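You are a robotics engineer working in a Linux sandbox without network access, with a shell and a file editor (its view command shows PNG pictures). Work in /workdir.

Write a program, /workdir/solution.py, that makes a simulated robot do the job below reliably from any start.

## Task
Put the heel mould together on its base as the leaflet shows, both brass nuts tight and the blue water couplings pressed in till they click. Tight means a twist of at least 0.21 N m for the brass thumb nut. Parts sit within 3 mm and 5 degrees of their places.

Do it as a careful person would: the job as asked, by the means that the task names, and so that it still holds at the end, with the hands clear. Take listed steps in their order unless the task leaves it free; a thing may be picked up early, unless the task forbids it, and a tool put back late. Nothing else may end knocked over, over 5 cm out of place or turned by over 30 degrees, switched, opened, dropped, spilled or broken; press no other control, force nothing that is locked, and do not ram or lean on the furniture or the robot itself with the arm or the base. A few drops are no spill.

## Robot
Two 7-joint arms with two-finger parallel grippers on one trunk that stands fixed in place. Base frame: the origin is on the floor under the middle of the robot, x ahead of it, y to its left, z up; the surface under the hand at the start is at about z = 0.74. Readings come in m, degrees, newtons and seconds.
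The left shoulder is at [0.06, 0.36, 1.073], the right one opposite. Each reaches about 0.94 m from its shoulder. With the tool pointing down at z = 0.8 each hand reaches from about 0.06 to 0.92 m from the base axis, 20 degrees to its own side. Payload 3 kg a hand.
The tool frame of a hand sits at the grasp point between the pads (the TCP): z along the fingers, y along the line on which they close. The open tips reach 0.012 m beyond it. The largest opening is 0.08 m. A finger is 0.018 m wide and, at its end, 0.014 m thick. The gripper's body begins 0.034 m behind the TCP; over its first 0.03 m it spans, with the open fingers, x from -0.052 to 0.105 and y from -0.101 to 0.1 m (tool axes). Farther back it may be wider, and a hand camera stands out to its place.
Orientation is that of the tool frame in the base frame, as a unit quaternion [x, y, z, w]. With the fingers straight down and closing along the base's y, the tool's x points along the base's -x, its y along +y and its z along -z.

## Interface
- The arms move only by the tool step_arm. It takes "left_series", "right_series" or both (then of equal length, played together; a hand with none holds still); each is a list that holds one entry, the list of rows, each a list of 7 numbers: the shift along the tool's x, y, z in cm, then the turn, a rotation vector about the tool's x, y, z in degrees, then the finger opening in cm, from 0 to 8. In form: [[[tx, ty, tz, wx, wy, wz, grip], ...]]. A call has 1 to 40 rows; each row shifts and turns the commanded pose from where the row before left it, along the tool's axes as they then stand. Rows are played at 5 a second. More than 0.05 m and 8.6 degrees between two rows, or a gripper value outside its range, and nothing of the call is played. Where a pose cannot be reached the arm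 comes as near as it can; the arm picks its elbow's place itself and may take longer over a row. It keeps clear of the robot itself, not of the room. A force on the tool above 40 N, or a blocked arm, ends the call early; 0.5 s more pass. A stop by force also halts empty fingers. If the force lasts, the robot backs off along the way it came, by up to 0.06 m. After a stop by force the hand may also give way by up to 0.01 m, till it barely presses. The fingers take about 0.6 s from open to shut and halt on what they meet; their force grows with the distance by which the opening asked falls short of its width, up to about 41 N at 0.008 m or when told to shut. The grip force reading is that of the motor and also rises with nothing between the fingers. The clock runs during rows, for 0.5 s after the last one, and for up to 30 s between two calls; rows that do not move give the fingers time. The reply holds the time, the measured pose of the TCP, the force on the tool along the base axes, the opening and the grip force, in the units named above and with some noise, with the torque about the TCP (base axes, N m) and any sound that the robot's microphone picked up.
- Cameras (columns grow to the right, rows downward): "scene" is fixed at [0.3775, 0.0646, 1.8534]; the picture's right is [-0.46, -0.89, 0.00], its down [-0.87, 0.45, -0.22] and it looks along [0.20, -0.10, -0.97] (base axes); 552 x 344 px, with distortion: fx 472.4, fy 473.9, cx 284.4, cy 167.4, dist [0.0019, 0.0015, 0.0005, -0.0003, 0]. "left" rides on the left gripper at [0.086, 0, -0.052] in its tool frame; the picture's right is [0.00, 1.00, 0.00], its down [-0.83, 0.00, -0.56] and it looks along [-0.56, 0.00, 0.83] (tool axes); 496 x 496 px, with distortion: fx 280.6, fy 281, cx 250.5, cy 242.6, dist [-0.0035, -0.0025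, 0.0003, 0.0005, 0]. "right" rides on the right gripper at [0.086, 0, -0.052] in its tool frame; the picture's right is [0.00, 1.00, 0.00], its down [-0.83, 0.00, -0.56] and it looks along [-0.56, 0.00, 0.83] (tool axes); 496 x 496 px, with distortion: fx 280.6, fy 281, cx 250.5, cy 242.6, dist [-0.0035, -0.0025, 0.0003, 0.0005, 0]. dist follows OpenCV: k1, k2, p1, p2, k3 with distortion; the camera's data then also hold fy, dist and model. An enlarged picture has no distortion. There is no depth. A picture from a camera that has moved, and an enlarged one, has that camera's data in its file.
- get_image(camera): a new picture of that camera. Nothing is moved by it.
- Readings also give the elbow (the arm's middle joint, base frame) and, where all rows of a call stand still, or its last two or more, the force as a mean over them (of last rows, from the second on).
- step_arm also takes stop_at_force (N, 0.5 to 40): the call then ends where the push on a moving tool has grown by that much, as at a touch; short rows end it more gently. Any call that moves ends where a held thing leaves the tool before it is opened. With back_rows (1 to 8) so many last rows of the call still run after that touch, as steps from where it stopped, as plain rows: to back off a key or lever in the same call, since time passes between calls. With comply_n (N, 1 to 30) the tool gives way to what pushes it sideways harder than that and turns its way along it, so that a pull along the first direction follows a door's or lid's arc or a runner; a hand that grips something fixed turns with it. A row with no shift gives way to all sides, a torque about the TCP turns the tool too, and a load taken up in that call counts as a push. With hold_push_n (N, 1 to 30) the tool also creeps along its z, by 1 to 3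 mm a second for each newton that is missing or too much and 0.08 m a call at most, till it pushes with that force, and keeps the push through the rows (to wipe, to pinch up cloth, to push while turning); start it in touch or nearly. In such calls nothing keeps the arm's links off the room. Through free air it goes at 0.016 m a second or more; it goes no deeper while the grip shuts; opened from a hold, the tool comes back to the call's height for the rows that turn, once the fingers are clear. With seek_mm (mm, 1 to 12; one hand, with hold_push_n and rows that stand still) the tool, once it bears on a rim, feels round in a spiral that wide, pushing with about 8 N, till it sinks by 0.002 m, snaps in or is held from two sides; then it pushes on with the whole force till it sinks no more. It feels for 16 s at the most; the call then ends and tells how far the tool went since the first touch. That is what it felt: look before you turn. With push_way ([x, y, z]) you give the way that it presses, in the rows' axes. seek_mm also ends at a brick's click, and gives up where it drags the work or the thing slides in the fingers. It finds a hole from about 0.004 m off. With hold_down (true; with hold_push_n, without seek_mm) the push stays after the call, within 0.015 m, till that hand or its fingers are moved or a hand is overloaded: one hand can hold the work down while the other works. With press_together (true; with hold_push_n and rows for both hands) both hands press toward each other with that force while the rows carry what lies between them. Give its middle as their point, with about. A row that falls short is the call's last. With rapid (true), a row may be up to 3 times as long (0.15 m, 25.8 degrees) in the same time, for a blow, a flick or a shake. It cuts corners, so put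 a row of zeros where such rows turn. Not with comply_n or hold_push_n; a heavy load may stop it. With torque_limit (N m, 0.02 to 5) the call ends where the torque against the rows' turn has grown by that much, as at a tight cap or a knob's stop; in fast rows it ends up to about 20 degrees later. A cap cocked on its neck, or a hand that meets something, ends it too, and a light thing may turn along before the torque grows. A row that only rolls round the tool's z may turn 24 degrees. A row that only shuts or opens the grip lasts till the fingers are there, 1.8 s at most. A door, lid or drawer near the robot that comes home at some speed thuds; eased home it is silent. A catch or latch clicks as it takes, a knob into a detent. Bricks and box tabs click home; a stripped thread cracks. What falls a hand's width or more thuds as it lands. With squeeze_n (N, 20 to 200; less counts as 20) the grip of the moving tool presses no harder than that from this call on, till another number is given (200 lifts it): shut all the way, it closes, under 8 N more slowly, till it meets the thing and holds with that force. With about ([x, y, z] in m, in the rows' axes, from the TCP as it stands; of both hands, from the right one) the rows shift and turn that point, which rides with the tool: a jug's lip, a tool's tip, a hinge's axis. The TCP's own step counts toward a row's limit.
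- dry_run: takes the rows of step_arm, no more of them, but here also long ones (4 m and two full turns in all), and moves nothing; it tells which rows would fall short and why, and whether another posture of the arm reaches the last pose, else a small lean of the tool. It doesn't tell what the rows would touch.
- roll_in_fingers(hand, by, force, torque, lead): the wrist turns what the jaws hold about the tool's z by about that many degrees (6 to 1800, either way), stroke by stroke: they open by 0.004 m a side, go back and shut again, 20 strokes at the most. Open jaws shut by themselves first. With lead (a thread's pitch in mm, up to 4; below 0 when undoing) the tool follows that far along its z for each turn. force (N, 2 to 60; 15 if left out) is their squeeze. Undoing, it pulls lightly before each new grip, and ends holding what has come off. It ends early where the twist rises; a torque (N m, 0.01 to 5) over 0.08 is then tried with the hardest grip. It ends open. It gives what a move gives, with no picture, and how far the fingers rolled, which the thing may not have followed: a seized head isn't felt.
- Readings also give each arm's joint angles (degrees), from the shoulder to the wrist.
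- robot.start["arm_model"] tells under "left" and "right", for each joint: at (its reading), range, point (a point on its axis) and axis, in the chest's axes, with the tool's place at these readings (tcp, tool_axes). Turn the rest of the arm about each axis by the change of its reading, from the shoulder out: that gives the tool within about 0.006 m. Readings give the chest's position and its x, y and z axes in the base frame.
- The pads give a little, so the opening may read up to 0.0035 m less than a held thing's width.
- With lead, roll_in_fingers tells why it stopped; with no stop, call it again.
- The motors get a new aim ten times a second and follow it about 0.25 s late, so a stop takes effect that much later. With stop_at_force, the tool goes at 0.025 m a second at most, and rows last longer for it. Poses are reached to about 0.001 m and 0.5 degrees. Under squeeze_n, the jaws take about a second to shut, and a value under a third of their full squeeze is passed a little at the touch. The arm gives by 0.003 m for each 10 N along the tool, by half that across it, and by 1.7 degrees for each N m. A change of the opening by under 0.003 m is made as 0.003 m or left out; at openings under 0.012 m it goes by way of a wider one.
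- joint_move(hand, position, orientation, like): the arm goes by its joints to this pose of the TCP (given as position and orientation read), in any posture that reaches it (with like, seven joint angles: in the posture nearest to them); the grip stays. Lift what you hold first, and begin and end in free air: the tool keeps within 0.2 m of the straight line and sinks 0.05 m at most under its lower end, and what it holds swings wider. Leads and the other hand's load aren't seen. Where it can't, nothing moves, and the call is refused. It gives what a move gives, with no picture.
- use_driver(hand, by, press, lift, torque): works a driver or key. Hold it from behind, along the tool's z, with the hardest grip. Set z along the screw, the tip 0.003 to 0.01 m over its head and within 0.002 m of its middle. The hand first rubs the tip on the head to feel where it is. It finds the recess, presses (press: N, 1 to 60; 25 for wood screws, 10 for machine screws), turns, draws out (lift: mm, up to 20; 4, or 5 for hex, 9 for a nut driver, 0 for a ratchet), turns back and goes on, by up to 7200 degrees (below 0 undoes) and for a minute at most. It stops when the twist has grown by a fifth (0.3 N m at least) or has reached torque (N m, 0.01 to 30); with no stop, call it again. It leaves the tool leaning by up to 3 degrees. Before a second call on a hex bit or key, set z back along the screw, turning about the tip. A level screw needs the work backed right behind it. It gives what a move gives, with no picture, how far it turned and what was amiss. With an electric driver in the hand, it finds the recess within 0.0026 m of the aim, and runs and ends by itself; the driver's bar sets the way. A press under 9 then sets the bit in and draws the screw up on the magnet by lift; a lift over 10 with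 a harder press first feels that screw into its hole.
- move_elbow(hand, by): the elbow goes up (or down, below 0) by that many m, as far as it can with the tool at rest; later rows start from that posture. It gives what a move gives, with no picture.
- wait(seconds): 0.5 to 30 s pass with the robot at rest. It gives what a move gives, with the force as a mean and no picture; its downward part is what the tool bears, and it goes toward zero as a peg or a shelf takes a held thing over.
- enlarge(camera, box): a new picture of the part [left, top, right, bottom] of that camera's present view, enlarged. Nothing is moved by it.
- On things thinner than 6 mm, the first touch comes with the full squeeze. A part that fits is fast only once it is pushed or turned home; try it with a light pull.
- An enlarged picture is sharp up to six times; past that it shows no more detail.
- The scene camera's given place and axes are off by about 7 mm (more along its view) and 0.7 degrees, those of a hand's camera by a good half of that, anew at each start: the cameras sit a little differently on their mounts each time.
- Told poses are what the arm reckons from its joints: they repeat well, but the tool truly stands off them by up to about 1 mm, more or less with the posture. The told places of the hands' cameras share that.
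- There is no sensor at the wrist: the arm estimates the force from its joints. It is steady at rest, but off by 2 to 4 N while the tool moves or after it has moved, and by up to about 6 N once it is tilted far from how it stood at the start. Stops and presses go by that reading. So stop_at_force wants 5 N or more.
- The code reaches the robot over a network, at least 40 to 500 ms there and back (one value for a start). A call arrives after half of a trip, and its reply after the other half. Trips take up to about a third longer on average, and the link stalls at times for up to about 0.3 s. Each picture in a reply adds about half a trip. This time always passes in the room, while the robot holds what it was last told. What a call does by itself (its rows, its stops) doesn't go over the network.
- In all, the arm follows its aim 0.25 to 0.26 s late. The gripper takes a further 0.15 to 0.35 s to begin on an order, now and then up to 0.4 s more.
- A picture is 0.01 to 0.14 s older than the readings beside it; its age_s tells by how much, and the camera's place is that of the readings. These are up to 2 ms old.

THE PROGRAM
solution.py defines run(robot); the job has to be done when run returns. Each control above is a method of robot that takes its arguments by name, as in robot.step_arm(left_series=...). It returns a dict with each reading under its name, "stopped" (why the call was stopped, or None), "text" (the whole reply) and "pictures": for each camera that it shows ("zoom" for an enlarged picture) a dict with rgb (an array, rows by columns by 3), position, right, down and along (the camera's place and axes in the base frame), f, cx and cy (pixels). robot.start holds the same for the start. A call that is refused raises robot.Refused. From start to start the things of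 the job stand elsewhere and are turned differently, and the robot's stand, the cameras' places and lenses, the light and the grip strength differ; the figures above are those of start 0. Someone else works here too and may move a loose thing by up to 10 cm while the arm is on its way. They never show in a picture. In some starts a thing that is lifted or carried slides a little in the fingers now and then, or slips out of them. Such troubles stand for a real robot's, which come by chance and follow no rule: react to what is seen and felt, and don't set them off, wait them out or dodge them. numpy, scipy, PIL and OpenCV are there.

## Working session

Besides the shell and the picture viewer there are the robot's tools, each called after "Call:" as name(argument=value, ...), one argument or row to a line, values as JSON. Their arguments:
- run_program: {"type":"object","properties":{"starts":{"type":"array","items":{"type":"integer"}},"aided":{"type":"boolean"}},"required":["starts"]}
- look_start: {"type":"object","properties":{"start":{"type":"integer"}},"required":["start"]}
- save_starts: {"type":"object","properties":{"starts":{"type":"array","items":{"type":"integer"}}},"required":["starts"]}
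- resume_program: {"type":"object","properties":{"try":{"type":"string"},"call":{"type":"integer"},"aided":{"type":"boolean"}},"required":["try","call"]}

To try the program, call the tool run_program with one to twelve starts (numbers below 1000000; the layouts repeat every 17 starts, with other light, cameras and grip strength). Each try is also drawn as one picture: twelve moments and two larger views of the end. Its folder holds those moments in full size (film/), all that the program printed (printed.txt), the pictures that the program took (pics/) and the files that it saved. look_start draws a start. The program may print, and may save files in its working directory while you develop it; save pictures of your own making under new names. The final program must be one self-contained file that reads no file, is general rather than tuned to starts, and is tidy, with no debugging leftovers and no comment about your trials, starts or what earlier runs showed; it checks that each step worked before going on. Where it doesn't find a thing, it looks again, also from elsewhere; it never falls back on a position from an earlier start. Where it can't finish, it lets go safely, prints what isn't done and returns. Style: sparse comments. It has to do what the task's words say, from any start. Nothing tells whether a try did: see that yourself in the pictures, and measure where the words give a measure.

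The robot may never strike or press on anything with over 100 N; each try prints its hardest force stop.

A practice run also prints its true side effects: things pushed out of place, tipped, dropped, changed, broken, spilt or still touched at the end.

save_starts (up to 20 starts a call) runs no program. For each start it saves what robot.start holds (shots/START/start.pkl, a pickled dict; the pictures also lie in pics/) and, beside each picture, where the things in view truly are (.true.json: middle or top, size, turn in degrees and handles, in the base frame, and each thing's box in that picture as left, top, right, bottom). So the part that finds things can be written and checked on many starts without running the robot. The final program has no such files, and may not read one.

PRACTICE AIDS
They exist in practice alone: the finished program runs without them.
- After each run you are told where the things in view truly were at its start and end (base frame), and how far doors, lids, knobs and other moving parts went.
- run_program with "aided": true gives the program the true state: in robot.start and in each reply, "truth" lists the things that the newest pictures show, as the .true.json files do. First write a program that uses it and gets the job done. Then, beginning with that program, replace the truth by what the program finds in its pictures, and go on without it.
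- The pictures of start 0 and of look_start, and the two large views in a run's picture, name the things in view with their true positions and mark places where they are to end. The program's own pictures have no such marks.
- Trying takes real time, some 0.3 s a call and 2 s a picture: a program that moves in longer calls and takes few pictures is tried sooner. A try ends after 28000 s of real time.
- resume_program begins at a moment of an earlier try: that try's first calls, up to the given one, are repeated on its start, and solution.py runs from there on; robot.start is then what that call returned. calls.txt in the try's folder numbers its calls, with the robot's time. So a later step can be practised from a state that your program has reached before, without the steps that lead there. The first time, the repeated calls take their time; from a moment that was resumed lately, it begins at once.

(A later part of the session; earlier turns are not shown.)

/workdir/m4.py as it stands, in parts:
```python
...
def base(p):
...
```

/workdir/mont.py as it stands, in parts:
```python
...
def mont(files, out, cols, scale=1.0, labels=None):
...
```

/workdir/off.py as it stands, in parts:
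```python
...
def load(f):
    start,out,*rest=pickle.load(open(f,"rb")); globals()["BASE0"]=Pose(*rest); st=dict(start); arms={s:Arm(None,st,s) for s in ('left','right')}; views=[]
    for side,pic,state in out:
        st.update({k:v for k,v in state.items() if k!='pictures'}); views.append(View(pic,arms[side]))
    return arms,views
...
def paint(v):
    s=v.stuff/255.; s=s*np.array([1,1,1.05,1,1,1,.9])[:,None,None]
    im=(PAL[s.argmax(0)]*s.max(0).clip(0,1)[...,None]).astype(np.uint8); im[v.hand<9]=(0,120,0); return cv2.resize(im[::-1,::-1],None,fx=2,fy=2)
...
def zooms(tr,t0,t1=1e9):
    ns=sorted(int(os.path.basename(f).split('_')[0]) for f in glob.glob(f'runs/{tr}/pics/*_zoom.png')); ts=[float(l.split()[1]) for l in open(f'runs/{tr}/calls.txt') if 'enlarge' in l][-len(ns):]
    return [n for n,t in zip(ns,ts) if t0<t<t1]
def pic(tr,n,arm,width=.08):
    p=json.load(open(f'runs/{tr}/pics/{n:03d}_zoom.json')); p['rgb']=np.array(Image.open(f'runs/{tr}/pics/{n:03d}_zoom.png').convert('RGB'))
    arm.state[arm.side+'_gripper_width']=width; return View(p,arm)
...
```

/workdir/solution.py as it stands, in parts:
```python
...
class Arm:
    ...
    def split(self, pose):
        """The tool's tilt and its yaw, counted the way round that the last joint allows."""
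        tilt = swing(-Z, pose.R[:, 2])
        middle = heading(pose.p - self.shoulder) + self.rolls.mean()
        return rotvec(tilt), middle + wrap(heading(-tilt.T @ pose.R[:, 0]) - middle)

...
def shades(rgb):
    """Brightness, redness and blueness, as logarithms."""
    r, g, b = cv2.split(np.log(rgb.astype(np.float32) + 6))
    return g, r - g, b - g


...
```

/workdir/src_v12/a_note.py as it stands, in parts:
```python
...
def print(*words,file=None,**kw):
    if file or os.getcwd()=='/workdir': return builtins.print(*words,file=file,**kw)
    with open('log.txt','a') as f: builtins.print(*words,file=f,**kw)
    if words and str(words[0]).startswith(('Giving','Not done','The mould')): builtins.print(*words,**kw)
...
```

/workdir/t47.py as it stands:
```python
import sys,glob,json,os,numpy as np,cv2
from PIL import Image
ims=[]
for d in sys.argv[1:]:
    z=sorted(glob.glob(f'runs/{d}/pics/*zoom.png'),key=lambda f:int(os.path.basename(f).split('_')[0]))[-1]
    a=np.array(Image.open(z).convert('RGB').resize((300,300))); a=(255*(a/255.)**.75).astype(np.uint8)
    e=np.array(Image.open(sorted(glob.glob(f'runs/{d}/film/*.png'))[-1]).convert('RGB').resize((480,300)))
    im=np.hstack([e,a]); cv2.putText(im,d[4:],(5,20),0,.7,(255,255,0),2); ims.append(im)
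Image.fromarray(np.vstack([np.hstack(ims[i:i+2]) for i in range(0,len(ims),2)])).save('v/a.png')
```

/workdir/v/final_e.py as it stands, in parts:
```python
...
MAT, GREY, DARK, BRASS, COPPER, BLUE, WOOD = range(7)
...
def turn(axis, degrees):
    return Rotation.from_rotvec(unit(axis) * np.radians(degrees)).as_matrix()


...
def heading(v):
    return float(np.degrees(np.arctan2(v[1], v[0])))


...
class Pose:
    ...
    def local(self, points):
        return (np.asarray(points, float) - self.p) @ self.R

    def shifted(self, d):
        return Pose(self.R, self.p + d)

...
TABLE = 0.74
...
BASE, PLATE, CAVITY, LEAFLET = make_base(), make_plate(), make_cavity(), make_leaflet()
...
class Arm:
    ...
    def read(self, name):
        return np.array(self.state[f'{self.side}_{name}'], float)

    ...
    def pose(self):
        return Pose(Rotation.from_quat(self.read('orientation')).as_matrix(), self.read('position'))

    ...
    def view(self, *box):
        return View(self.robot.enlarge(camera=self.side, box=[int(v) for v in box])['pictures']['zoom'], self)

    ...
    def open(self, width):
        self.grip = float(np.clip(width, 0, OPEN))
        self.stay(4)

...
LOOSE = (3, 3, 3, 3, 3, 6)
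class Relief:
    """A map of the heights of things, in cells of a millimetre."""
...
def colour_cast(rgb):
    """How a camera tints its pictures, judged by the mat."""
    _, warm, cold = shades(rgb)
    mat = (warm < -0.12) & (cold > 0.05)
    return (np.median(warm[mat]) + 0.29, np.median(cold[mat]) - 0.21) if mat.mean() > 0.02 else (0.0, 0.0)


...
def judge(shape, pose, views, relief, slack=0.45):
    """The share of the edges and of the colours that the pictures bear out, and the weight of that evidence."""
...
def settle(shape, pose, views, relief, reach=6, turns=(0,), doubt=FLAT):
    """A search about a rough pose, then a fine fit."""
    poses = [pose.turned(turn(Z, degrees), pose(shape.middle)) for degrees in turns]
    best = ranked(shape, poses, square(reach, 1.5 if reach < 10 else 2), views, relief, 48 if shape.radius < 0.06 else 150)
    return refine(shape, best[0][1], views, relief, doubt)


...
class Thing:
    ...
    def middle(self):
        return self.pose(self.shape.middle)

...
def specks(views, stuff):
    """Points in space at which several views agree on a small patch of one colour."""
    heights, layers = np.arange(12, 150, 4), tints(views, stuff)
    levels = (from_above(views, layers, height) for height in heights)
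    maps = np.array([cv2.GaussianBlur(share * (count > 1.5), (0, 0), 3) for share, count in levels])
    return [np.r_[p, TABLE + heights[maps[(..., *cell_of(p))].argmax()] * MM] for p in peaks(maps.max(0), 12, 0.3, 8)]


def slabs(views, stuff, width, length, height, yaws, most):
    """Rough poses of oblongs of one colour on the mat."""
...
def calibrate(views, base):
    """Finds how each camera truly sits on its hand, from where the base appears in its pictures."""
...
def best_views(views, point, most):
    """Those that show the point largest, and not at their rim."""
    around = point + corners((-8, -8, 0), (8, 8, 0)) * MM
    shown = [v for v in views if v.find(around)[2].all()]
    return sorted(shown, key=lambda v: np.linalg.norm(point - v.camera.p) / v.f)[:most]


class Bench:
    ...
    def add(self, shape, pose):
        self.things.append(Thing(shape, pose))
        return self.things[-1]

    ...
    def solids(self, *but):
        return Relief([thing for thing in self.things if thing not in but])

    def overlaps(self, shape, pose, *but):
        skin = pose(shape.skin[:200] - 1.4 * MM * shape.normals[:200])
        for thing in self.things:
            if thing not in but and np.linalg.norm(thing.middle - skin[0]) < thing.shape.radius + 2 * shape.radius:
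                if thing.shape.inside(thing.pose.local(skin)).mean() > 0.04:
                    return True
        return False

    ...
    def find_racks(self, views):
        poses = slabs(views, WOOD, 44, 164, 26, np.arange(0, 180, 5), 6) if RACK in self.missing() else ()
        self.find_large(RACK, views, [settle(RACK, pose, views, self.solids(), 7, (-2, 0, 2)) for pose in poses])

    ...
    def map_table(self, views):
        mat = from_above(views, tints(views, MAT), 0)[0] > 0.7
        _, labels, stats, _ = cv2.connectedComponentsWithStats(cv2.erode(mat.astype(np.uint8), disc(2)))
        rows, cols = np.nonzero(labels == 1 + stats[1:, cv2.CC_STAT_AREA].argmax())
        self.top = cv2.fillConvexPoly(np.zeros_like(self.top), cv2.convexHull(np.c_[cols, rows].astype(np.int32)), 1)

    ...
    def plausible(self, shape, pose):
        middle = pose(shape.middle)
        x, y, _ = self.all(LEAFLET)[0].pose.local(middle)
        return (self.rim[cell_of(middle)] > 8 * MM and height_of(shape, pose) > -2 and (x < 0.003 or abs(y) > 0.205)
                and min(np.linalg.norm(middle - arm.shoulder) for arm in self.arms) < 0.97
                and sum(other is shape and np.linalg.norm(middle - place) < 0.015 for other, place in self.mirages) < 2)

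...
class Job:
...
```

```bash
cd /workdir && cat off.py; cat t45.py | head -40; cat t46.py | head -30; cat mont.py; ls runs/069_start137/pics/*zoom.png | head -40 | xargs -n1 basename | tr '\n' ' '; cat runs/069_start137/pics/006_zoom.json
```

```text
"offline harness"
import pickle,glob,sys,time,json,re,os
for f in sorted(glob.glob('/workdir/src/[a-y]_*.py')): exec(compile(open(f).read(),f,'exec'))
from mont import mont
np.set_printoptions(suppress=True,linewidth=170)
def load(f):
    start,out,*rest=pickle.load(open(f,"rb")); globals()["BASE0"]=Pose(*rest); st=dict(start); arms={s:Arm(None,st,s) for s in ('left','right')}; views=[]
    for side,pic,state in out:
        st.update({k:v for k,v in state.items() if k!='pictures'}); views.append(View(pic,arms[side]))
    return arms,views
def draw(v,things,relief=None,k=2):
    im=cv2.resize((255*(rgb_of(v)/255.)**0.75).astype(np.uint8),None,fx=k,fy=k)
    for sh,T in things:
        for s in sights(sh,T,[v],relief or Relief()):
            P=T(s.points); t=s.tangents@T.R.T*sh.pitch*MM*.3
            for a,b in zip(v.pixel(P-t),v.pixel(P+t)):
                cv2.line(im,tuple((((a+.5)*k-.5)*16).astype(int).tolist()),tuple((((b+.5)*k-.5)*16).astype(int).tolist()),(255,0,0),1,cv2.LINE_AA,4)
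    return im[::-1,::-1].copy()
PAL=np.array([(40,70,110),(200,200,200),(70,40,70),(255,220,0),(255,80,30),(0,60,255),(150,110,70)])
def paint(v):
    s=v.stuff/255.; s=s*np.array([1,1,1.05,1,1,1,.9])[:,None,None]
    im=(PAL[s.argmax(0)]*s.max(0).clip(0,1)[...,None]).astype(np.uint8); im[v.hand<9]=(0,120,0); return cv2.resize(im[::-1,::-1],None,fx=2,fy=2)
SH={s.name:s for s in (BASE,PLATE,CAVITY,PIN,LOCK,SEAT,PILLAR,NUT,SPRUE,COUPLING,RACK,LEAFLET)}
def world(d):
    arms,views=load(d+'/survey.pkl'); th,cl,top,m=pickle.load(open(d+'/world.pkl','rb')); W=Bench(); W.clutter,W.top=cl,top
    for n,R,p in th: W.add(SH[n],Pose(R,p))
    W.base=W.things[0]
    for s,a in arms.items(): a.mount=Pose(*m[s])
    return arms,views,W
def crops(views,P,things,n=3,half=45,relief=None):
    out=[]
    for v in best_views(views,np.array(P),n):
        im=draw(v,things,relief,4); u=(495-v.pixel(np.array(P)))*4
        out.append(cv2.getRectSubPix(im,(half*8,half*8),(float(u[0]),float(u[1]))))
    return out
from PIL import Image
def ck(path):
    return restore(None,path)
def zooms(tr,t0,t1=1e9):
    ns=sorted(int(os.path.basename(f).split('_')[0]) for f in glob.glob(f'runs/{tr}/pics/*_zoom.png')); ts=[float(l.split()[1]) for l in open(f'runs/{tr}/calls.txt') if 'enlarge' in l][-len(ns):]
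    return [n for n,t in zip(ns,ts) if t0<t<t1]
def pic(tr,n,arm,width=.08):
    p=json.load(open(f'runs/{tr}/pics/{n:03d}_zoom.json')); p['rgb']=np.array(Image.open(f'runs/{tr}/pics/{n:03d}_zoom.png').convert('RGB'))
    arm.state[arm.side+'_gripper_width']=width; return View(p,arm)
def views_of(tr,job,t0,t1=1e9):
    ns=sorted(int(os.path.basename(f).split('_')[0]) for f in glob.glob(f'runs/{tr}/pics/*_zoom.png')); A={a.side:a for a in job.arms}
    if os.path.exists(f'runs/{tr}/views.txt'):
        L=[l.split() for l in open(f'runs/{tr}/views.txt')]
        return [pic(tr,n,A[s],float(w)) for n,(s,w,t) in zip(ns[-len(L):],L) if t0<float(t)<t1]
    return [pic(tr,n,A['left' if json.load(open(f'runs/{tr}/pics/{n:03d}_zoom.json'))['position'][1]>0.03 else 'right']) for n in zooms(tr,t0,t1)]
def replay(tr):
    "job with the survey's views (no detection yet) and the rough base"
    L=int(tr.split('start')[1])%17
    class R: start=pickle.load(open(f'shots/{L}/start.pkl','rb'))
    job=Job(R); ns=sorted(int(os.path.basename(f).split('_')[0]) for f in glob.glob(f'runs/{tr}/pics/*_zoom.png')); A={a.side:a for a in job.arms}
    for a in job.arms: a.cast=colour_cast(np.array(Image.open(f'runs/{tr}/pics/000_{a.side}.png').convert('RGB')))
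    Ls=[l.split() for l in open(f'runs/{tr}/views.txt')]; views=[]; base=None; n0=0
    while base is None:
        two=[pic(tr,ns[n0+i],A['left']) for i in (0,1)]; views+=two; n0+=2
        for pose in slabs(views, DARK, 90, 300, 22, np.arange(-45, 46, 2.5), 3):
            pose = settle(BASE, pose, two, Relief.BARE, 8, (-2, 0, 2), LOOSE)
            if base is None and judge(BASE, pose, two, Relief.BARE, 1).good: base=Pose(turn(Z, heading(pose.R[:, 0])), (*pose.p[:2], TABLE))
    views=[]; last=None
    for n,(s,w,t) in list(zip(ns,Ls))[n0:]:
        p=json.load(open(f'runs/{tr}/pics/{n:03d}_zoom.json'))
        views.append(pic(tr,n,A[s],float(w)))
        if s=='right' and len(views)>8 and all(v.arm.side=='right' and v.camera.p[2]<TABLE+.305 for v in views[-6:]) or len(views)>=40: break
    return job,views,base
def truth_of(L):
    truth={}
    for f in glob.glob(f'shots/{L}/pics/*.true.json'):
        for x in json.load(open(f))['things']: truth[tuple(x['centre'])]=x['name']
    return truth
def save_job(job,f):
    cwd=os.getcwd(); os.chdir(os.path.dirname(f)); job.arms[0].state['clock']=0.0; checkpoint(job); os.chdir(cwd)
ST0=pickle.load(open('/workdir/shots/0/start.pkl','rb'))
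def fk(side,q):
    m=ST0['arm_model'][side]; T=Pose(p=ST0['chest position']); ax=[]
    for p,a,d in zip(m['point'],m['axis'],np.subtract(q,m['at'])):
        ax.append((T(p),T.R@a)); T=T@Pose().turned(turn(a,d),np.array(p))
    return T@Pose(np.transpose(m['tool_axes']),m['tcp']),ax
exec(open('off.py').read())
job=ck('025_start40/ck_0.0.pkl'); W=job.bench; tr='065_start125'; A=job.arms[1]; A.mount=Pose()
n=W.all(NUT)[0]; W.things=W.foreseen(n).things; W.things.remove(n)
for t in W.things:
    if t.shape not in (BASE,LEAFLET,RACK): t.slot=STEPS[0][0]
views=[pic(tr,k,A) for k in (843,846,849)]
v,pose=W.examine(NUT,np.array([.604,-.377]),views,W.solids(),1); print(v,pose(NUT.middle),pose.R[:,2],angle(pose.R[:,2],Z))
n=W.add(NUT,pose); P=job.planner; pickle.dump((pose.R,pose.p),open('tmp.pkl','wb'))
c=W.relief(n); print((c.map[c.cells(n.middle+grid(range(-30,31,10),range(-60,21,10),[0])*MM)]/MM).round().reshape(7,-1))
print('aside',len(P.aside(n)),'drags',len(P.drags(n)),'snug',len(P.moves(n,P.resting_places(n),P.grips(n,room=4*MM))))
for h in (20,15,12,9,6):
    m=P.moves(n,P.resting_places(n),Planner(W.flattened(n,h),job.arms).grips(n))
    print(h,m and (round(m[0].cost,1),m[0].arm.side,desc(m[0].grasp),m[0].opening,angle(m[0].goal.settled.R[:,2],Z),((m[0].grasp(fingers(m[0].opening))[:,2].min()-TABLE)/MM).round(1)))
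t=time.time(); m=P.aside_snugly(n); print(len(m),time.time()-t)
# height of the sole's rim, by triangulating the middle of its white label
rays=[]
for k in (846,985,970):
    p=json.load(open(f'runs/{tr}/pics/{k}_zoom.json')); im=np.array(Image.open(f'runs/{tr}/pics/{k}_zoom.png').convert('RGB')).astype(int)
    m=((im.min(2)>110)&(np.ptp(im,axis=2)<30)).astype(np.uint8); cs=max(cv2.findContours(m,0,1)[0],key=len)[:,0]; cs=cs[(cs>2).all(1)&(cs<493).all(1)]
    cs=cv2.convexHull(cs)[:,0]; u=np.array(cv2.fitEllipse(cs)[0]); d=unit(np.array([p['right'],p['down'],p['along']]).T@np.r_[(u-[p['cx'],p['cy']])/p['f'],1]); rays.append((np.array(p['position']),d))
M=sum(np.eye(3)-np.outer(d,d) for o,d in rays); print('label',np.linalg.solve(M,sum((np.eye(3)-np.outer(d,d))@o for o,d in rays)))
exec(open('off.py').read())
tr='065_start125'
class R: start=pickle.load(open('shots/125/start.pkl','rb'))
job=Job(R); W=job.bench; ns=zooms(tr,0,125)[2:42]
views=[pic(tr,n,job.arms[i>=20]) for i,n in enumerate(ns)]
_n=note
def note(*a): pass
W.map_table(views); W.base=W.add(BASE,calibrate(views,Pose(p=(.685,.005,TABLE))))
W.add(LEAFLET,settle(LEAFLET,W.base.pose.shifted(0.193*X),views,W.solids(),30,(-3,0,3))); W.find(views); W.map_clutter(views)
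print(W.base.pose.p,[s.name for s in W.missing()],[(t.shape.name,t.middle.round(3)[:2].tolist()) for t in W.things if t.shape in (NUT,SPRUE,COUPLING)])
lead=W.all(NUT)
W.things=[t for t in W.things if t.shape in (BASE,LEAFLET,RACK,SPRUE,COUPLING)]
for slot in [s for step in STEPS[:7] for s in step]+[STEPS[7][1]]:
    t=W.add(slot.shape,W.place_of(slot)); t.slot,t.done,t.fast=slot,True,True
print(t.middle); W.leads=[np.array([.6,-.33,.8])]
os.makedirs('runs/k125',exist_ok=True); save_job(job,'runs/k125/x')
import sys
from PIL import Image, ImageDraw
def mont(files, out, cols, scale=1.0, labels=None):
    ims=[Image.open(f).convert('RGB') if isinstance(f,str) else Image.fromarray(f) for f in files]
    ims=[i.resize((int(i.width*scale),int(i.height*scale)),Image.LANCZOS) for i in ims]
    w=max(i.width for i in ims);h=max(i.height for i in ims)
    rows=(len(ims)+cols-1)//cols
    M=Image.new('RGB',(w*cols,h*rows))
    d=ImageDraw.Draw(M)
    for k,i in enumerate(ims):
        M.paste(i,((k%cols)*w,(k//cols)*h))
        d.text(((k%cols)*w+3,(k//cols)*h+3),labels[k] if labels else (files[k][-28:] if isinstance(files[k],str) else str(k)),fill=(255,255,0))
    M.save(out)
if __name__=='__main__':
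    mont(sys.argv[4:],sys.argv[1],int(sys.argv[2]),float(sys.argv[3]))
006_zoom.png 007_zoom.png 010_zoom.png 011_zoom.png 015_zoom.png 016_zoom.png 020_zoom.png 021_zoom.png 024_zoom.png 025_zoom.png 029_zoom.png 030_zoom.png 033_zoom.png 034_zoom.png 038_zoom.png 039_zoom.png 042_zoom.png 043_zoom.png 047_zoom.png 048_zoom.png 051_zoom.png 052_zoom.png 059_zoom.png 060_zoom.png 064_zoom.png 065_zoom.png 069_zoom.png 070_zoom.png 073_zoom.png 074_zoom.png 078_zoom.png 079_zoom.png 082_zoom.png 083_zoom.png 087_zoom.png 088_zoom.png 091_zoom.png 092_zoom.png 096_zoom.png 097_zoom.png {"position": [0.4206, 0.0006, 1.2032], "right": [0.0048, 1.0, -0.0028], "down": [0.8973, -0.003, 0.4414], "along": [0.4413, -0.0046, -0.8973], "f": 475.2, "cx": 420.5, "cy": 363.9, "age_s": 0.045}
```

```bash
cd /workdir && cat > t48.py <<'E'
exec(open('off.py').read())
def note(*a): pass
tr='069_start137'
class R: start=pickle.load(open('shots/1/start.pkl','rb'))
job=Job(R); W=job.bench; ns=zooms(tr,0,125)[2:42]
for a in job.arms: a.cast=colour_cast(np.array(Image.open(f'runs/{tr}/pics/000_{a.side}.png').convert('RGB'))); print(a.cast)
views=[pic(tr,n,job.arms[i>=20]) for i,n in enumerate(ns)]
print([ (n,v.told.p.round(2).tolist()) for n,v in zip(ns,views)][::2])
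b=settle(BASE,slabs(views,DARK,90,300,22,np.arange(-45,46,2.5),3)[0],views[:2],Relief.BARE,8,(-2,0,2),LOOSE); print(b.p)
W.map_table(views); W.base=W.add(BASE,calibrate(views,Pose(turn(Z,heading(b.R[:,0])),(*b.p[:2],TABLE))))
W.add(LEAFLET,settle(LEAFLET,W.base.pose.shifted(0.193*X),views,W.solids(),30,(-3,0,3))); print(W.base.pose.p,W.things[1].pose.p,heading(W.things[1].pose.R[:,0]))
W.find_racks(views); print([(t.shape.name,t.middle.round(3)) for t in W.things])
relief=W.solids(); yaws=np.arange(0,180,2.5)
print('rings',specks(views,BLUE))
for p in slabs(views,GREY,52,286,12,yaws,6):
    q=settle(PLATE,p,views,relief,7,(-2,0,2)); print('slab',p.p,heading(p.R[:,0]),q.p.round(4),judge(PLATE,q,views,relief,.7),W.plausible(PLATE,q),W.overlaps(PLATE,q))
q=settle(PLATE,Pose(p=(.826,.101,TABLE)),views,relief,7,(-2,0,2)); print('true',q.p.round(4),judge(PLATE,q,views,relief,.7),W.plausible(PLATE,q),W.overlaps(PLATE,q),W.things[1].pose.local(q(PLATE.middle)))
bv=best_views(views,q.p,4); ims=[]
for v in bv: ims.append(np.array(Image.open(f'runs/{tr}/pics/{ns[views.index(v)]:03d}_zoom.png').convert('RGB'))[::-1,::-1].copy())
ims+=[paint(v) for v in bv]
mont(ims,'v/b.png',4,.8)
E
time python3 t48.py
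```

```text
(np.float32(0.04883817), np.float32(-0.023897842))
(np.float32(0.026185542), np.float32(-0.0029139072))
[(10, [0.37, 0.2, 1.07]), (15, [0.39, 0.41, 1.07]), (20, [0.56, 0.41, 1.06]), (24, [0.67, 0.4, 1.05]), (29, [0.73, 0.4, 1.02]), (33, [0.66, 0.2, 1.05]), (38, [0.55, 0.2, 1.07]), (42, [0.63, 0.03, 0.99]), (47, [0.67, 0.26, 0.99]), (51, [0.77, 0.16, 1.01]), (59, [0.37, 0.0, 1.07]), (64, [0.39, -0.21, 1.07]), (69, [0.55, -0.21, 1.06]), (73, [0.67, -0.2, 1.05]), (78, [0.73, -0.2, 1.02]), (82, [0.66, -0.0, 1.05]), (87, [0.55, 0.0, 1.07]), (91, [0.63, 0.17, 0.99]), (96, [0.67, -0.06, 0.99]), (102, [0.77, 0.05, 1.01])]
[0.6805 0.0845 0.74  ]
[0.68517754 0.10533408 0.74      ] [0.88180339 0.11085857 0.73997314] -0.10363123995682699
[('base', array([0.685, 0.105, 0.796])), ('leaflet', array([0.882, 0.111, 0.74 ])), ('rack', array([ 0.767, -0.103,  0.753]))]
rings [array([ 0.756, -0.022,  0.752]), array([0.778, 0.044, 0.752]), array([0.828, 0.164, 0.752]), array([0.826, 0.036, 0.756])]
slab [ 0.656 -0.43   0.74 ] 90.00000250447816 [ 0.6532 -0.4341  0.74  ] Verdict(edges=np.float64(0.18432771946867535), colours=np.float64(0.7526580114334562), weight=np.float64(-3.0927410899431886)) True False
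slab [0.828 0.1   0.74 ] 0.0 [0.8265 0.1005 0.74  ] Verdict(edges=np.float64(0.7582260829819975), colours=np.float64(0.4897882752421851), weight=np.float64(7.1546398191146015)) True False
slab [ 1.028 -0.506  0.74 ] 90.00000250447816 [ 1.0337 -0.5143  0.74  ] Verdict(edges=np.float64(0.3017510620745479), colours=np.float64(0.935451680672269), weight=np.float64(2.260441409558186)) False False
slab [0.704 0.384 0.74 ] 109.99999850756943 [0.7103 0.3868 0.74  ] Verdict(edges=np.float64(0.16558674133896922), colours=np.float64(0.4295854847271149), weight=np.float64(-8.688401300724497)) True False
slab [0.828 0.    0.74 ] 0.0 [0.8264 0.0039 0.7398] Verdict(edges=np.float64(0.4440998498773182), colours=np.float64(0.4937158785082661), weight=np.float64(-0.22383889010154823)) True True
slab [0.902 0.038 0.74 ] 0.0 [0.9079 0.0403 0.74  ] Verdict(edges=np.float64(0.38351782446867155), colours=np.float64(0.6300922722029989), weight=np.float64(0.18424811030638497)) False False
true [0.8265 0.1005 0.74  ] Verdict(edges=np.float64(0.7583004682889265), colours=np.float64(0.4897882752421851), weight=np.float64(7.156401493248335)) True False [-0.05524009 -0.01040989  0.00805978]
real	0m22.665s
user	0m27.923s
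sys	0m0.941s
```

View /workdir/v/b.png

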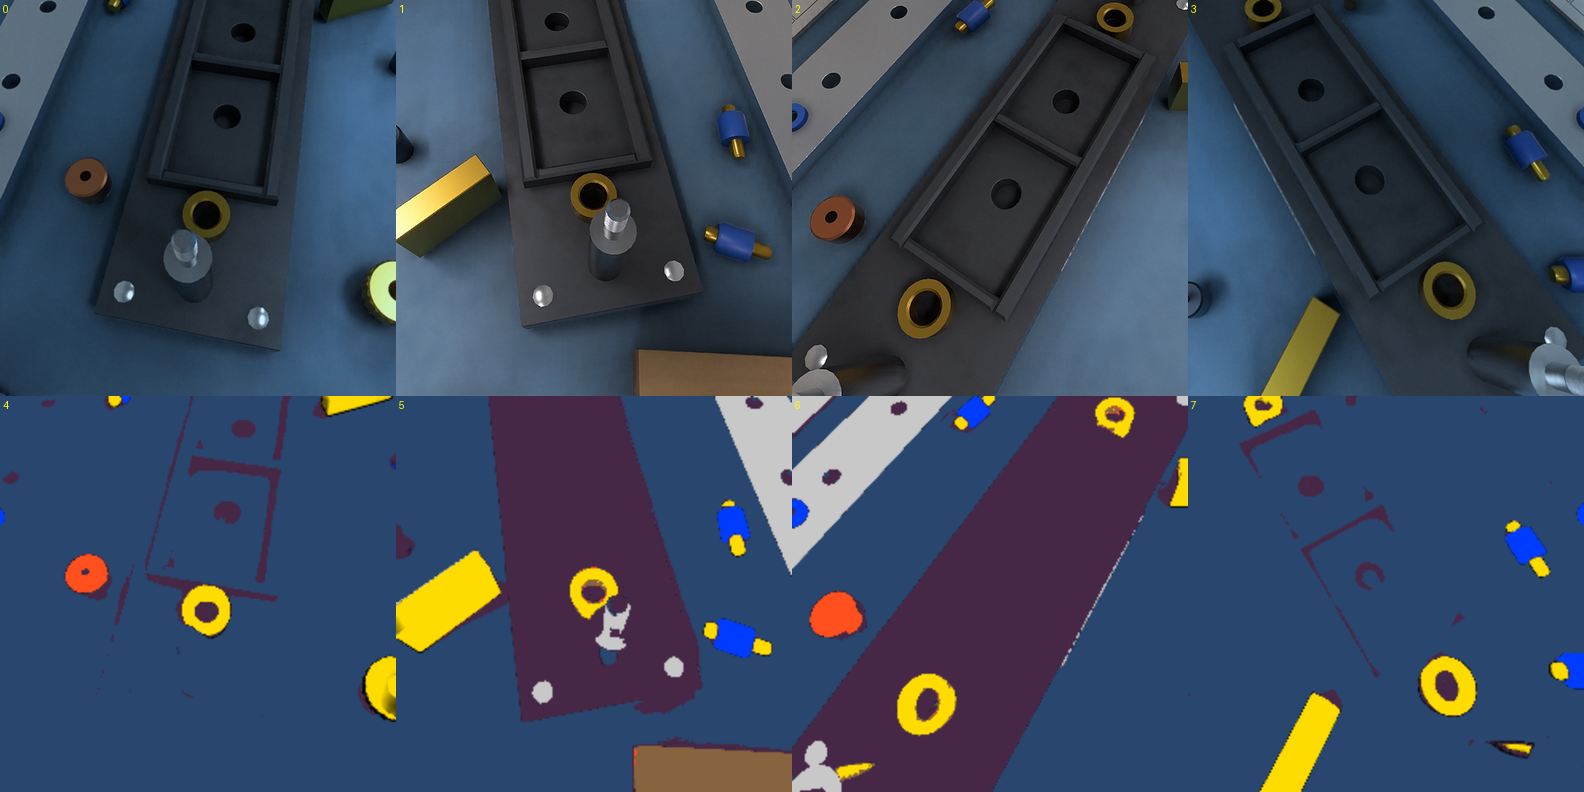

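```bash
cd /workdir && sed -n 380,392p solution.py; sed -n 481,492p solution.py; cat > t49.py <<'E'
exec(open('off.py').read())
rows=[]
for d in sorted(glob.glob('runs/0*_start*')):
    if not os.path.exists(d+'/pics/000_left.png') or int(d[5:8]) not in (26,28,29,32,45,55,61,65,68,69): continue
    zs=sorted(glob.glob(d+'/pics/*_zoom.png'),key=lambda f:int(os.path.basename(f).split('_')[0]))[:48]
    P=[json.load(open(z[:-3]+'json')) for z in zs]
    near=[i for i,p in enumerate(P) if p['position'][2]<1.0 and p['position'][0]<.75 and abs(p['position'][1])<.35]
    if len(near)<6: continue
    out=[]
    for s,i in (('left',near[0]),('right',[k for k in near if k>near[0]+10][:1])):
        if s=='right':
            if not i: break
            i=i[0]
        rgb=np.array(Image.open(f'{d}/pics/000_{s}.png').convert('RGB')); c=colour_cast(rgb)
        z=cv2.GaussianBlur(np.array(Image.open(zs[i]).convert('RGB')).astype(np.float32),(0,0),1.5); g,w,k=shades(z[200:300,215:280])
        g2,w2,k2=shades(cv2.GaussianBlur(rgb.astype(np.float32),(0,0),1.5))
        fin=np.zeros(rgb.shape[:2],bool); fin[425:460,20:70]=fin[425:460,430:480]=True
        out+=[c[0],c[1],np.median(w)-c[0],np.median(k)-c[1],np.median(w2[fin]),np.median(w),np.median(k2[fin]),np.median(k)]
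    if len(out)==16: rows+=[(d[5:],'L',*out[:8]),(d[5:],'R',*out[8:])]
pickle.dump(rows,open('tmp.pkl','wb'))
rows.sort(key=lambda r:r[4]); print(len(rows),'cast w,c | base-cast w,c | finger w, base w | finger c, base c')
for r in rows[:14]+rows[len(rows)//2:len(rows)//2+2]+rows[-8:]: print(r[0],r[1],np.round(r[2:],3))
A=np.array([r[2:] for r in rows]); print(np.percentile(A,[5,25,50,75,95],axis=0).round(3)); print('finger-base',np.percentile(A[:,4]-A[:,5],[0,5,50,95,100]).round(3),np.percentile(A[:,6]-A[:,7],[0,5,50,95,100]).round(3))
mont([f'runs/069_start137/pics/000_left.png','runs/069_start137/pics/000_right.png','runs/069_start135/pics/000_left.png'],'v/b.png',3,1)
E
time python3 t49.py
```

```text
class Arm:
    def __init__(self, robot, state, side):
        self.robot, self.state, self.side = robot, state, side
        model = state['arm_model'][side]
        self.shoulder = np.add(state['chest position'], model['point'][0])
        self.sign, self.sense = np.sign(self.shoulder[1]), -np.sign(np.dot(model['axis'][6], model['tool_axes'][2]))
        self.rolls = np.sort(self.sense * np.array(model['range'][6]))
        self.grip, self.aim, self.snaps = OPEN, self.pose, 0
        picture = state['pictures'][side]
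        camera = np.transpose([picture['right'], picture['down'], picture['along']])
        self.lens = self.pose.inv() @ Pose(Rotation.from_matrix(camera).as_matrix(), picture['position'])
        self.mount, self.cast = Pose(), colour_cast(picture['rgb'])

    def look(self, point, span):
        """An enlarged picture about the point, that wide there."""
        picture = self.state['pictures'][self.side]
        q = (self.pose @ self.lens @ self.mount).local(point)
        size = np.array(picture['rgb'].shape[1::-1]) - 1
        half = np.clip(span / 2 * picture['f'] / q[2], size.min() / 12 + 1, size.min() / 2)
        middle = np.clip(np.array([picture['cx'], picture['cy']]) + picture['f'] * q[:2] / q[2], half, size - half)
        return self.view(*(middle - half), *(middle + half))

    def view(self, *box):
        return View(self.robot.enlarge(camera=self.side, box=[int(v) for v in box])['pictures']['zoom'], self)

136 cast w,c | base-cast w,c | finger w, base w | finger c, base c
069_start137 L [ 0.049 -0.024 -0.238  0.153 -0.197 -0.189  0.138  0.129]
055_start118 R [ 0.033 -0.065 -0.034  0.05  -0.023 -0.002 -0.02  -0.015]
032_start102 R [-0.024  0.027 -0.034  0.062 -0.082 -0.058  0.081  0.09 ]
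069_start138 R [-0.076  0.052 -0.033  0.05  -0.136 -0.109  0.098  0.103]
065_start123 L [ 0.05  -0.047 -0.032  0.039 -0.003  0.018 -0.023 -0.008]
068_start134 L [ 0.002 -0.02  -0.03   0.031 -0.06  -0.028  0.042  0.01 ]
055_start112 L [-0.024  0.015 -0.03   0.037 -0.067 -0.053  0.039  0.052]
028_start80 L [-0.042  0.04  -0.029  0.027 -0.1   -0.071  0.088  0.067]
026_start78 R [-0.056  0.015 -0.029  0.046 -0.137 -0.085  0.085  0.061]
028_start80 R [-0.029  0.024 -0.029  0.065 -0.076 -0.058  0.071  0.089]
045_start107 R [ 0.014 -0.034 -0.028  0.042 -0.035 -0.014  0.003  0.009]
028_start79 L [ 0.08  -0.062 -0.027  0.023  0.005  0.053  0.002 -0.038]
055_start114 R [ 0.051 -0.06  -0.027  0.056 -0.004  0.024 -0.007 -0.004]
032_start100 R [-0.012  0.05  -0.027  0.051 -0.08  -0.039  0.1    0.101]
029_start89 R [ 0.006  0.008 -0.008  0.036 -0.051 -0.002  0.062  0.044]
029_start93 L [-0.015  0.013 -0.008  0.006 -0.047 -0.023  0.011  0.019]
065_start127 L [ 0.039 -0.031  0.031 -0.033 -0.011  0.07   0.01  -0.064]
029_start91 R [ 0.038 -0.031  0.033 -0.054 -0.007  0.071  0.005 -0.084]
061_start119 R [-0.049  0.001  0.034 -0.043 -0.1   -0.016  0.043 -0.042]
026_start71 R [-0.021  0.004  0.035 -0.03  -0.076  0.014  0.058 -0.026]
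065_start123 R [ 0.062 -0.051  0.04  -0.05   0.009  0.102 -0.009 -0.101]
069_start136 R [ 0.045 -0.026  0.044 -0.049  0.008  0.089  0.008 -0.075]
045_start106 R [-0.018  0.026  0.045 -0.058 -0.064  0.027  0.061 -0.032]
045_start108 L [-0.01   0.028  0.049 -0.071 -0.03   0.039  0.01  -0.043]
[[-0.048 -0.062 -0.029 -0.039 -0.1   -0.06  -0.028 -0.07 ]
 [-0.02  -0.029 -0.019 -0.008 -0.072 -0.026  0.007 -0.026]
 [ 0.007  0.    -0.008  0.017 -0.042 -0.     0.037  0.011]
 [ 0.034  0.024  0.009  0.033 -0.014  0.03   0.06   0.046]
 [ 0.063  0.05   0.032  0.055  0.009  0.074  0.089  0.089]]
finger-base [-0.092 -0.081 -0.044 -0.015  0.007] [-0.045 -0.019  0.022  0.075  0.092]
real	0m6.893s
user	0m4.835s
sys	0m0.244s
```

View /workdir/v/b.png

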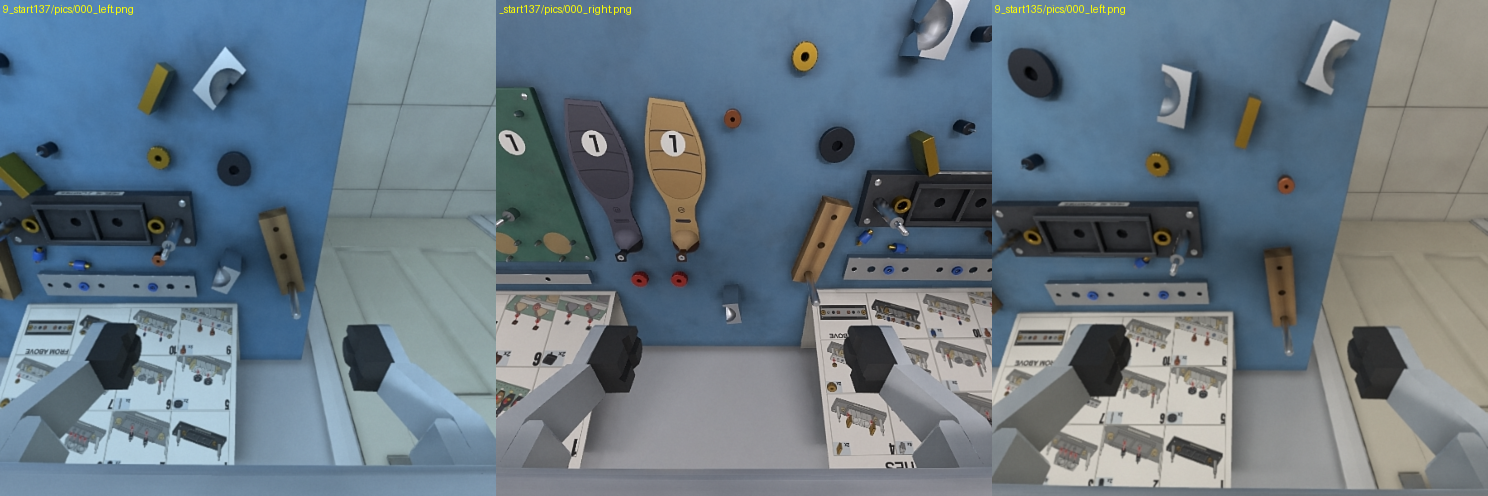

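```bash
cd /workdir && cat > t50.py <<'E'
exec(open('off.py').read())
rows=pickle.load(open('tmp.pkl','rb'))
def new(rgb,m,q):
    _, warm, cold = shades(rgb)
    blueness = cold - warm
    mat = blueness > np.percentile(blueness, q) - m
    return np.median(warm[mat]) + 0.29, np.median(cold[mat]) - 0.21
ims=[np.array(Image.open(f"runs/{r[0]}/pics/000_{dict(L='left',R='right')[r[1]]}.png").convert('RGB')) for r in rows]
old=np.array([r[2:4] for r in rows]); base=np.array([(r[7],r[9]) for r in rows]); odd=np.array([r[0]=='069_start137' and r[1]=='L' for r in rows])
print('old residual',np.percentile((base-old)[~odd],[0,50,100],axis=0).round(3).tolist())
for m,q in ((.2,90),(.25,90),(.3,90),(.35,90),(.3,95),(.35,95)):
    c=np.array([new(i,m,q) for i in ims])
    print(m,q,'new-old',np.percentile((c-old)[~odd],[0,50,100],axis=0).round(3).tolist(),'residual',np.percentile((base-c)[~odd],[0,50,100],axis=0).round(3).tolist(),'137',(base-c)[odd].round(3))
for gain in ((.8,1,1.15),(1.22,1,.85),(.85,1,.85),(1.15,1,1.15)):
    T=[np.clip(i*np.array(gain),0,255) for i in ims[::4]]; want=old[::4]+.95*np.log(gain)[[0,2]]; ok=~odd[::4]
    print(gain,'old err',np.abs(np.array([colour_cast(i) for i in T])-want)[ok].max(0).round(3),'new err',np.abs(np.array([new(i,.3,90) for i in T])-want)[ok].max(0).round(3))
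E
time python3 t50.py
```

```text
old residual [[-0.034, -0.071], [-0.008, 0.017], [0.049, 0.065]]
0.2 90 new-old [[-0.01, -0.001], [-0.0, 0.0], [0.004, 0.006]] residual [[-0.034, -0.072], [-0.008, 0.016], [0.049, 0.064]] 137 [[-0.039  0.04 ]]
0.25 90 new-old [[-0.009, -0.001], [-0.0, 0.0], [0.004, 0.005]] residual [[-0.034, -0.072], [-0.008, 0.017], [0.049, 0.064]] 137 [[-0.039  0.04 ]]
0.3 90 new-old [[-0.009, -0.002], [0.0, -0.0], [0.004, 0.005]] residual [[-0.034, -0.071], [-0.008, 0.017], [0.048, 0.064]] 137 [[-0.04   0.041]]
0.35 90 new-old [[-0.008, -0.002], [0.001, -0.001], [0.006, 0.004]] residual [[-0.035, -0.071], [-0.009, 0.018], [0.048, 0.065]] 137 [[-0.041  0.041]]
0.3 95 new-old [[-0.009, -0.002], [0.0, -0.0], [0.004, 0.005]] residual [[-0.034, -0.071], [-0.008, 0.017], [0.048, 0.064]] 137 [[-0.04   0.041]]
0.35 95 new-old [[-0.009, -0.002], [0.001, -0.0], [0.005, 0.004]] residual [[-0.035, -0.071], [-0.008, 0.017], [0.048, 0.065]] 137 [[-0.04   0.041]]
(0.8, 1, 1.15) old err [0.277 0.212] new err [0.011 0.002]
(1.22, 1, 0.85) old err [0.335 0.24 ] new err [0.007 0.002]
(0.85, 1, 0.85) old err [0.14 0.24] new err [0.008 0.002]
(1.15, 1, 1.15) old err [0.279 0.087] new err [0.006 0.002]
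real	0m7.976s
user	0m6.797s
sys	0m1.341s
```

```bash
cd /workdir && cp -r src src_v13 && python3 - <<'E'
f='src/d_sight.py'; s=open(f).read()
a='''    """How a camera tints its pictures, judged by the mat."""
    _, warm, cold = shades(rgb)
    mat = (warm < -0.12) & (cold > 0.05)
    return (np.median(warm[mat]) + 0.29, np.median(cold[mat]) - 0.21) if mat.mean() > 0.02 else (0.0, 0.0)
'''
b='''    """How a camera tints its pictures, judged by the mat, which is the bluest large thing in view."""
    _, warm, cold = shades(rgb)
    mat = cold - warm > np.percentile(cold - warm, 90) - 0.25
    return np.median(warm[mat]) + 0.29, np.median(cold[mat]) - 0.21
'''
assert a in s; open(f,'w').write(s.replace(a,b))
E
python3 final.py >/dev/null; diff v/final_e.py solution.py; cp solution.py v/final_f.py
for d in runs/069_start* runs/068_start*; do echo $d $(stat -c %y $d/pics/000_left.png | cut -c12-19) $(stat -c %y $d/film.png | cut -c12-19); done
cat > t51.py <<'E'
exec(open('off.py').read())
lo=[]
for f in sorted(glob.glob('runs/*/pics/000_[lr]*.png'))+sorted(glob.glob('shots/*/pics/*_[lr]*.png')):
    if os.path.exists(os.path.dirname(os.path.dirname(f))+'/calls.txt') and int(f[5:8]) not in (26,28,29,32,45,55,61,65,68,69): continue
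    _,w,c=shades(np.array(Image.open(f).convert('RGB'))); b=c-w; lo.append(((b>np.percentile(b,90)-.25).mean(),f))
lo.sort(); print(len(lo),'least mat share',lo[:3],'most',lo[-2:])
E
python3 t51.py & (sed -i 's/^bv=best_views.*/W.find(views); print("missing",[s.name for s in W.missing()]); sys.exit()/' t48.py; python3 t48.py | grep -v "^slab\|^\[(10"); wait
```

```text
590c590
<     """How a camera tints its pictures, judged by the mat."""
---
>     """How a camera tints its pictures, judged by the mat, which is the bluest large thing in view."""
592,593c592,593
<     mat = (warm < -0.12) & (cold > 0.05)
<     return (np.median(warm[mat]) + 0.29, np.median(cold[mat]) - 0.21) if mat.mean() > 0.02 else (0.0, 0.0)
---
>     mat = cold - warm > np.percentile(cold - warm, 90) - 0.25
>     return np.median(warm[mat]) + 0.29, np.median(cold[mat]) - 0.21
runs/069_start135 00:00:00 00:00:00
runs/069_start136 00:00:00 00:00:00
runs/069_start137 00:00:00 00:00:00
runs/069_start138 00:00:00 00:00:00
runs/068_start129 00:00:00 00:00:00
runs/068_start130 00:00:00 00:00:00
runs/068_start131 00:00:00 00:00:00
runs/068_start132 00:00:00 00:00:00
runs/068_start133 00:00:00 00:00:00
runs/068_start134 00:00:00 00:00:00
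190 least mat share [(np.float64(0.1938451157648283), 'runs/029_start90/pics/000_left.png'), (np.float64(0.2210425338189386), 'shots/5/pics/000_left.png'), (np.float64(0.22132706815816858), 'runs/065_start124/pics/000_left.png')] most [(np.float64(0.5899047216441207), 'shots/2/pics/000_right.png'), (np.float64(0.6099806516649323), 'shots/36/pics/000_right.png')]
(np.float32(-0.14995143), np.float32(0.08898167))
(np.float32(0.025046378), np.float32(-0.003951028))
[0.6785 0.0985 0.74  ]
[0.68515939 0.10535143 0.74      ] [0.88182439 0.11111077 0.73995897] -0.10459478288313773
[('base', array([0.685, 0.105, 0.796])), ('leaflet', array([0.882, 0.111, 0.74 ])), ('rack', array([0.75 , 0.402, 0.752])), ('rack', array([ 0.767, -0.103,  0.753]))]
rings [array([ 0.756, -0.022,  0.752]), array([0.778, 0.044, 0.752]), array([0.826, 0.036, 0.756]), array([0.828, 0.164, 0.752])]
true [0.8265 0.1006 0.7401] Verdict(edges=np.float64(0.7639060079320119), colours=np.float64(0.9920986545593639), weight=np.float64(14.418339643483986)) True False [-0.05528394 -0.0106409   0.00812292]
missing []
```

Call:
run_program(
  starts=[137],
)

```text
start 137: the program ran to its end; ended at 1712 s after 766 calls; force stops 1, the hardest at 40 N; side effects: none; picture: runs/070_start137/film.png
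truly, at the start (base frame, m): mould cover plate middle [0.826, 0.101, 0.748], turned -90.0 degrees; core pin middle [0.575, 0.068, 0.758], turned -100.0 degrees; cavity block middle [0.489, 0.31, 0.766], turned -134.0 degrees; cavity block middle [0.775, 0.305, 0.766], turned 63.0 degrees; brass locking block middle [0.5, 0.233, 0.761], turned -124.0 degrees; seat core middle [0.602, 0.322, 0.748], turned -170.0 degrees; guide pillar middle [0.807, 0.419, 0.792], turned -74.0 degrees; copper sprue bush middle [0.751, 0.193, 0.756], turned -45.0 degrees; core pin middle [0.473, 0.046, 0.758], turned 115.0 degrees; cavity block middle [0.47, -0.025, 0.766], turned 83.0 degrees; cavity block middle [0.903, -0.254, 0.766], turned 97.0 degrees; brass locking block middle [0.608, 0.019, 0.761], turned 119.0 degrees; seat core middle [0.601, -0.102, 0.748], turned -89.0 degrees; guide pillar middle [0.826, -0.116, 0.792], turned -103.0 degrees; copper sprue bush middle [0.563, -0.246, 0.756], turned 158.0 degrees; brass thumb nut middle [0.585, 0.219, 0.749], turned 100.0 degrees
truly, at the end (base frame, m): mould cover plate middle [0.685, 0.106, 0.831], turned -90.0 degrees; core pin middle [0.685, 0.138, 0.764], turned -98.0 degrees; cavity block middle [0.685, 0.123, 0.786], turned -90.0 degrees; cavity block middle [0.685, 0.088, 0.786], turned 90.0 degrees; brass locking block middle [0.685, 0.173, 0.781], turned -90.0 degrees; seat core middle [0.684, 0.137, 0.815], turned -170.0 degrees; guide pillar middle [0.685, 0.201, 0.794], turned 128.0 degrees; copper sprue bush middle [0.686, 0.073, 0.832], turned -135.0 degrees; core pin middle [0.685, 0.073, 0.764], turned 115.0 degrees; cavity block middle [0.685, 0.059, 0.786], turned -90.0 degrees; brass locking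 block middle [0.685, 0.037, 0.781], turned -90.0 degrees; guide pillar middle [0.685, 0.009, 0.794], turned 14.0 degrees; brass thumb nut middle [0.685, 0.233, 0.845], turned 80.0 degrees; water coupling middle [0.685, 0.17, 0.846], turned -42.0 degrees; brass thumb nut middle [0.685, -0.023, 0.845], turned 4.0 degrees; water coupling middle [0.685, 0.042, 0.846], turned -71.0 degrees
The mould is assembled.
```

```bash
cd /workdir; cmp solution.py runs/070_start137/solution.py && echo same; python3 t47.py 070_start137 070_start137; cat runs/070_start137/printed.txt; grep -n -i "stop\|force" runs/070_start137/calls.txt | head -5
```

```text
same
The mould is assembled.
```

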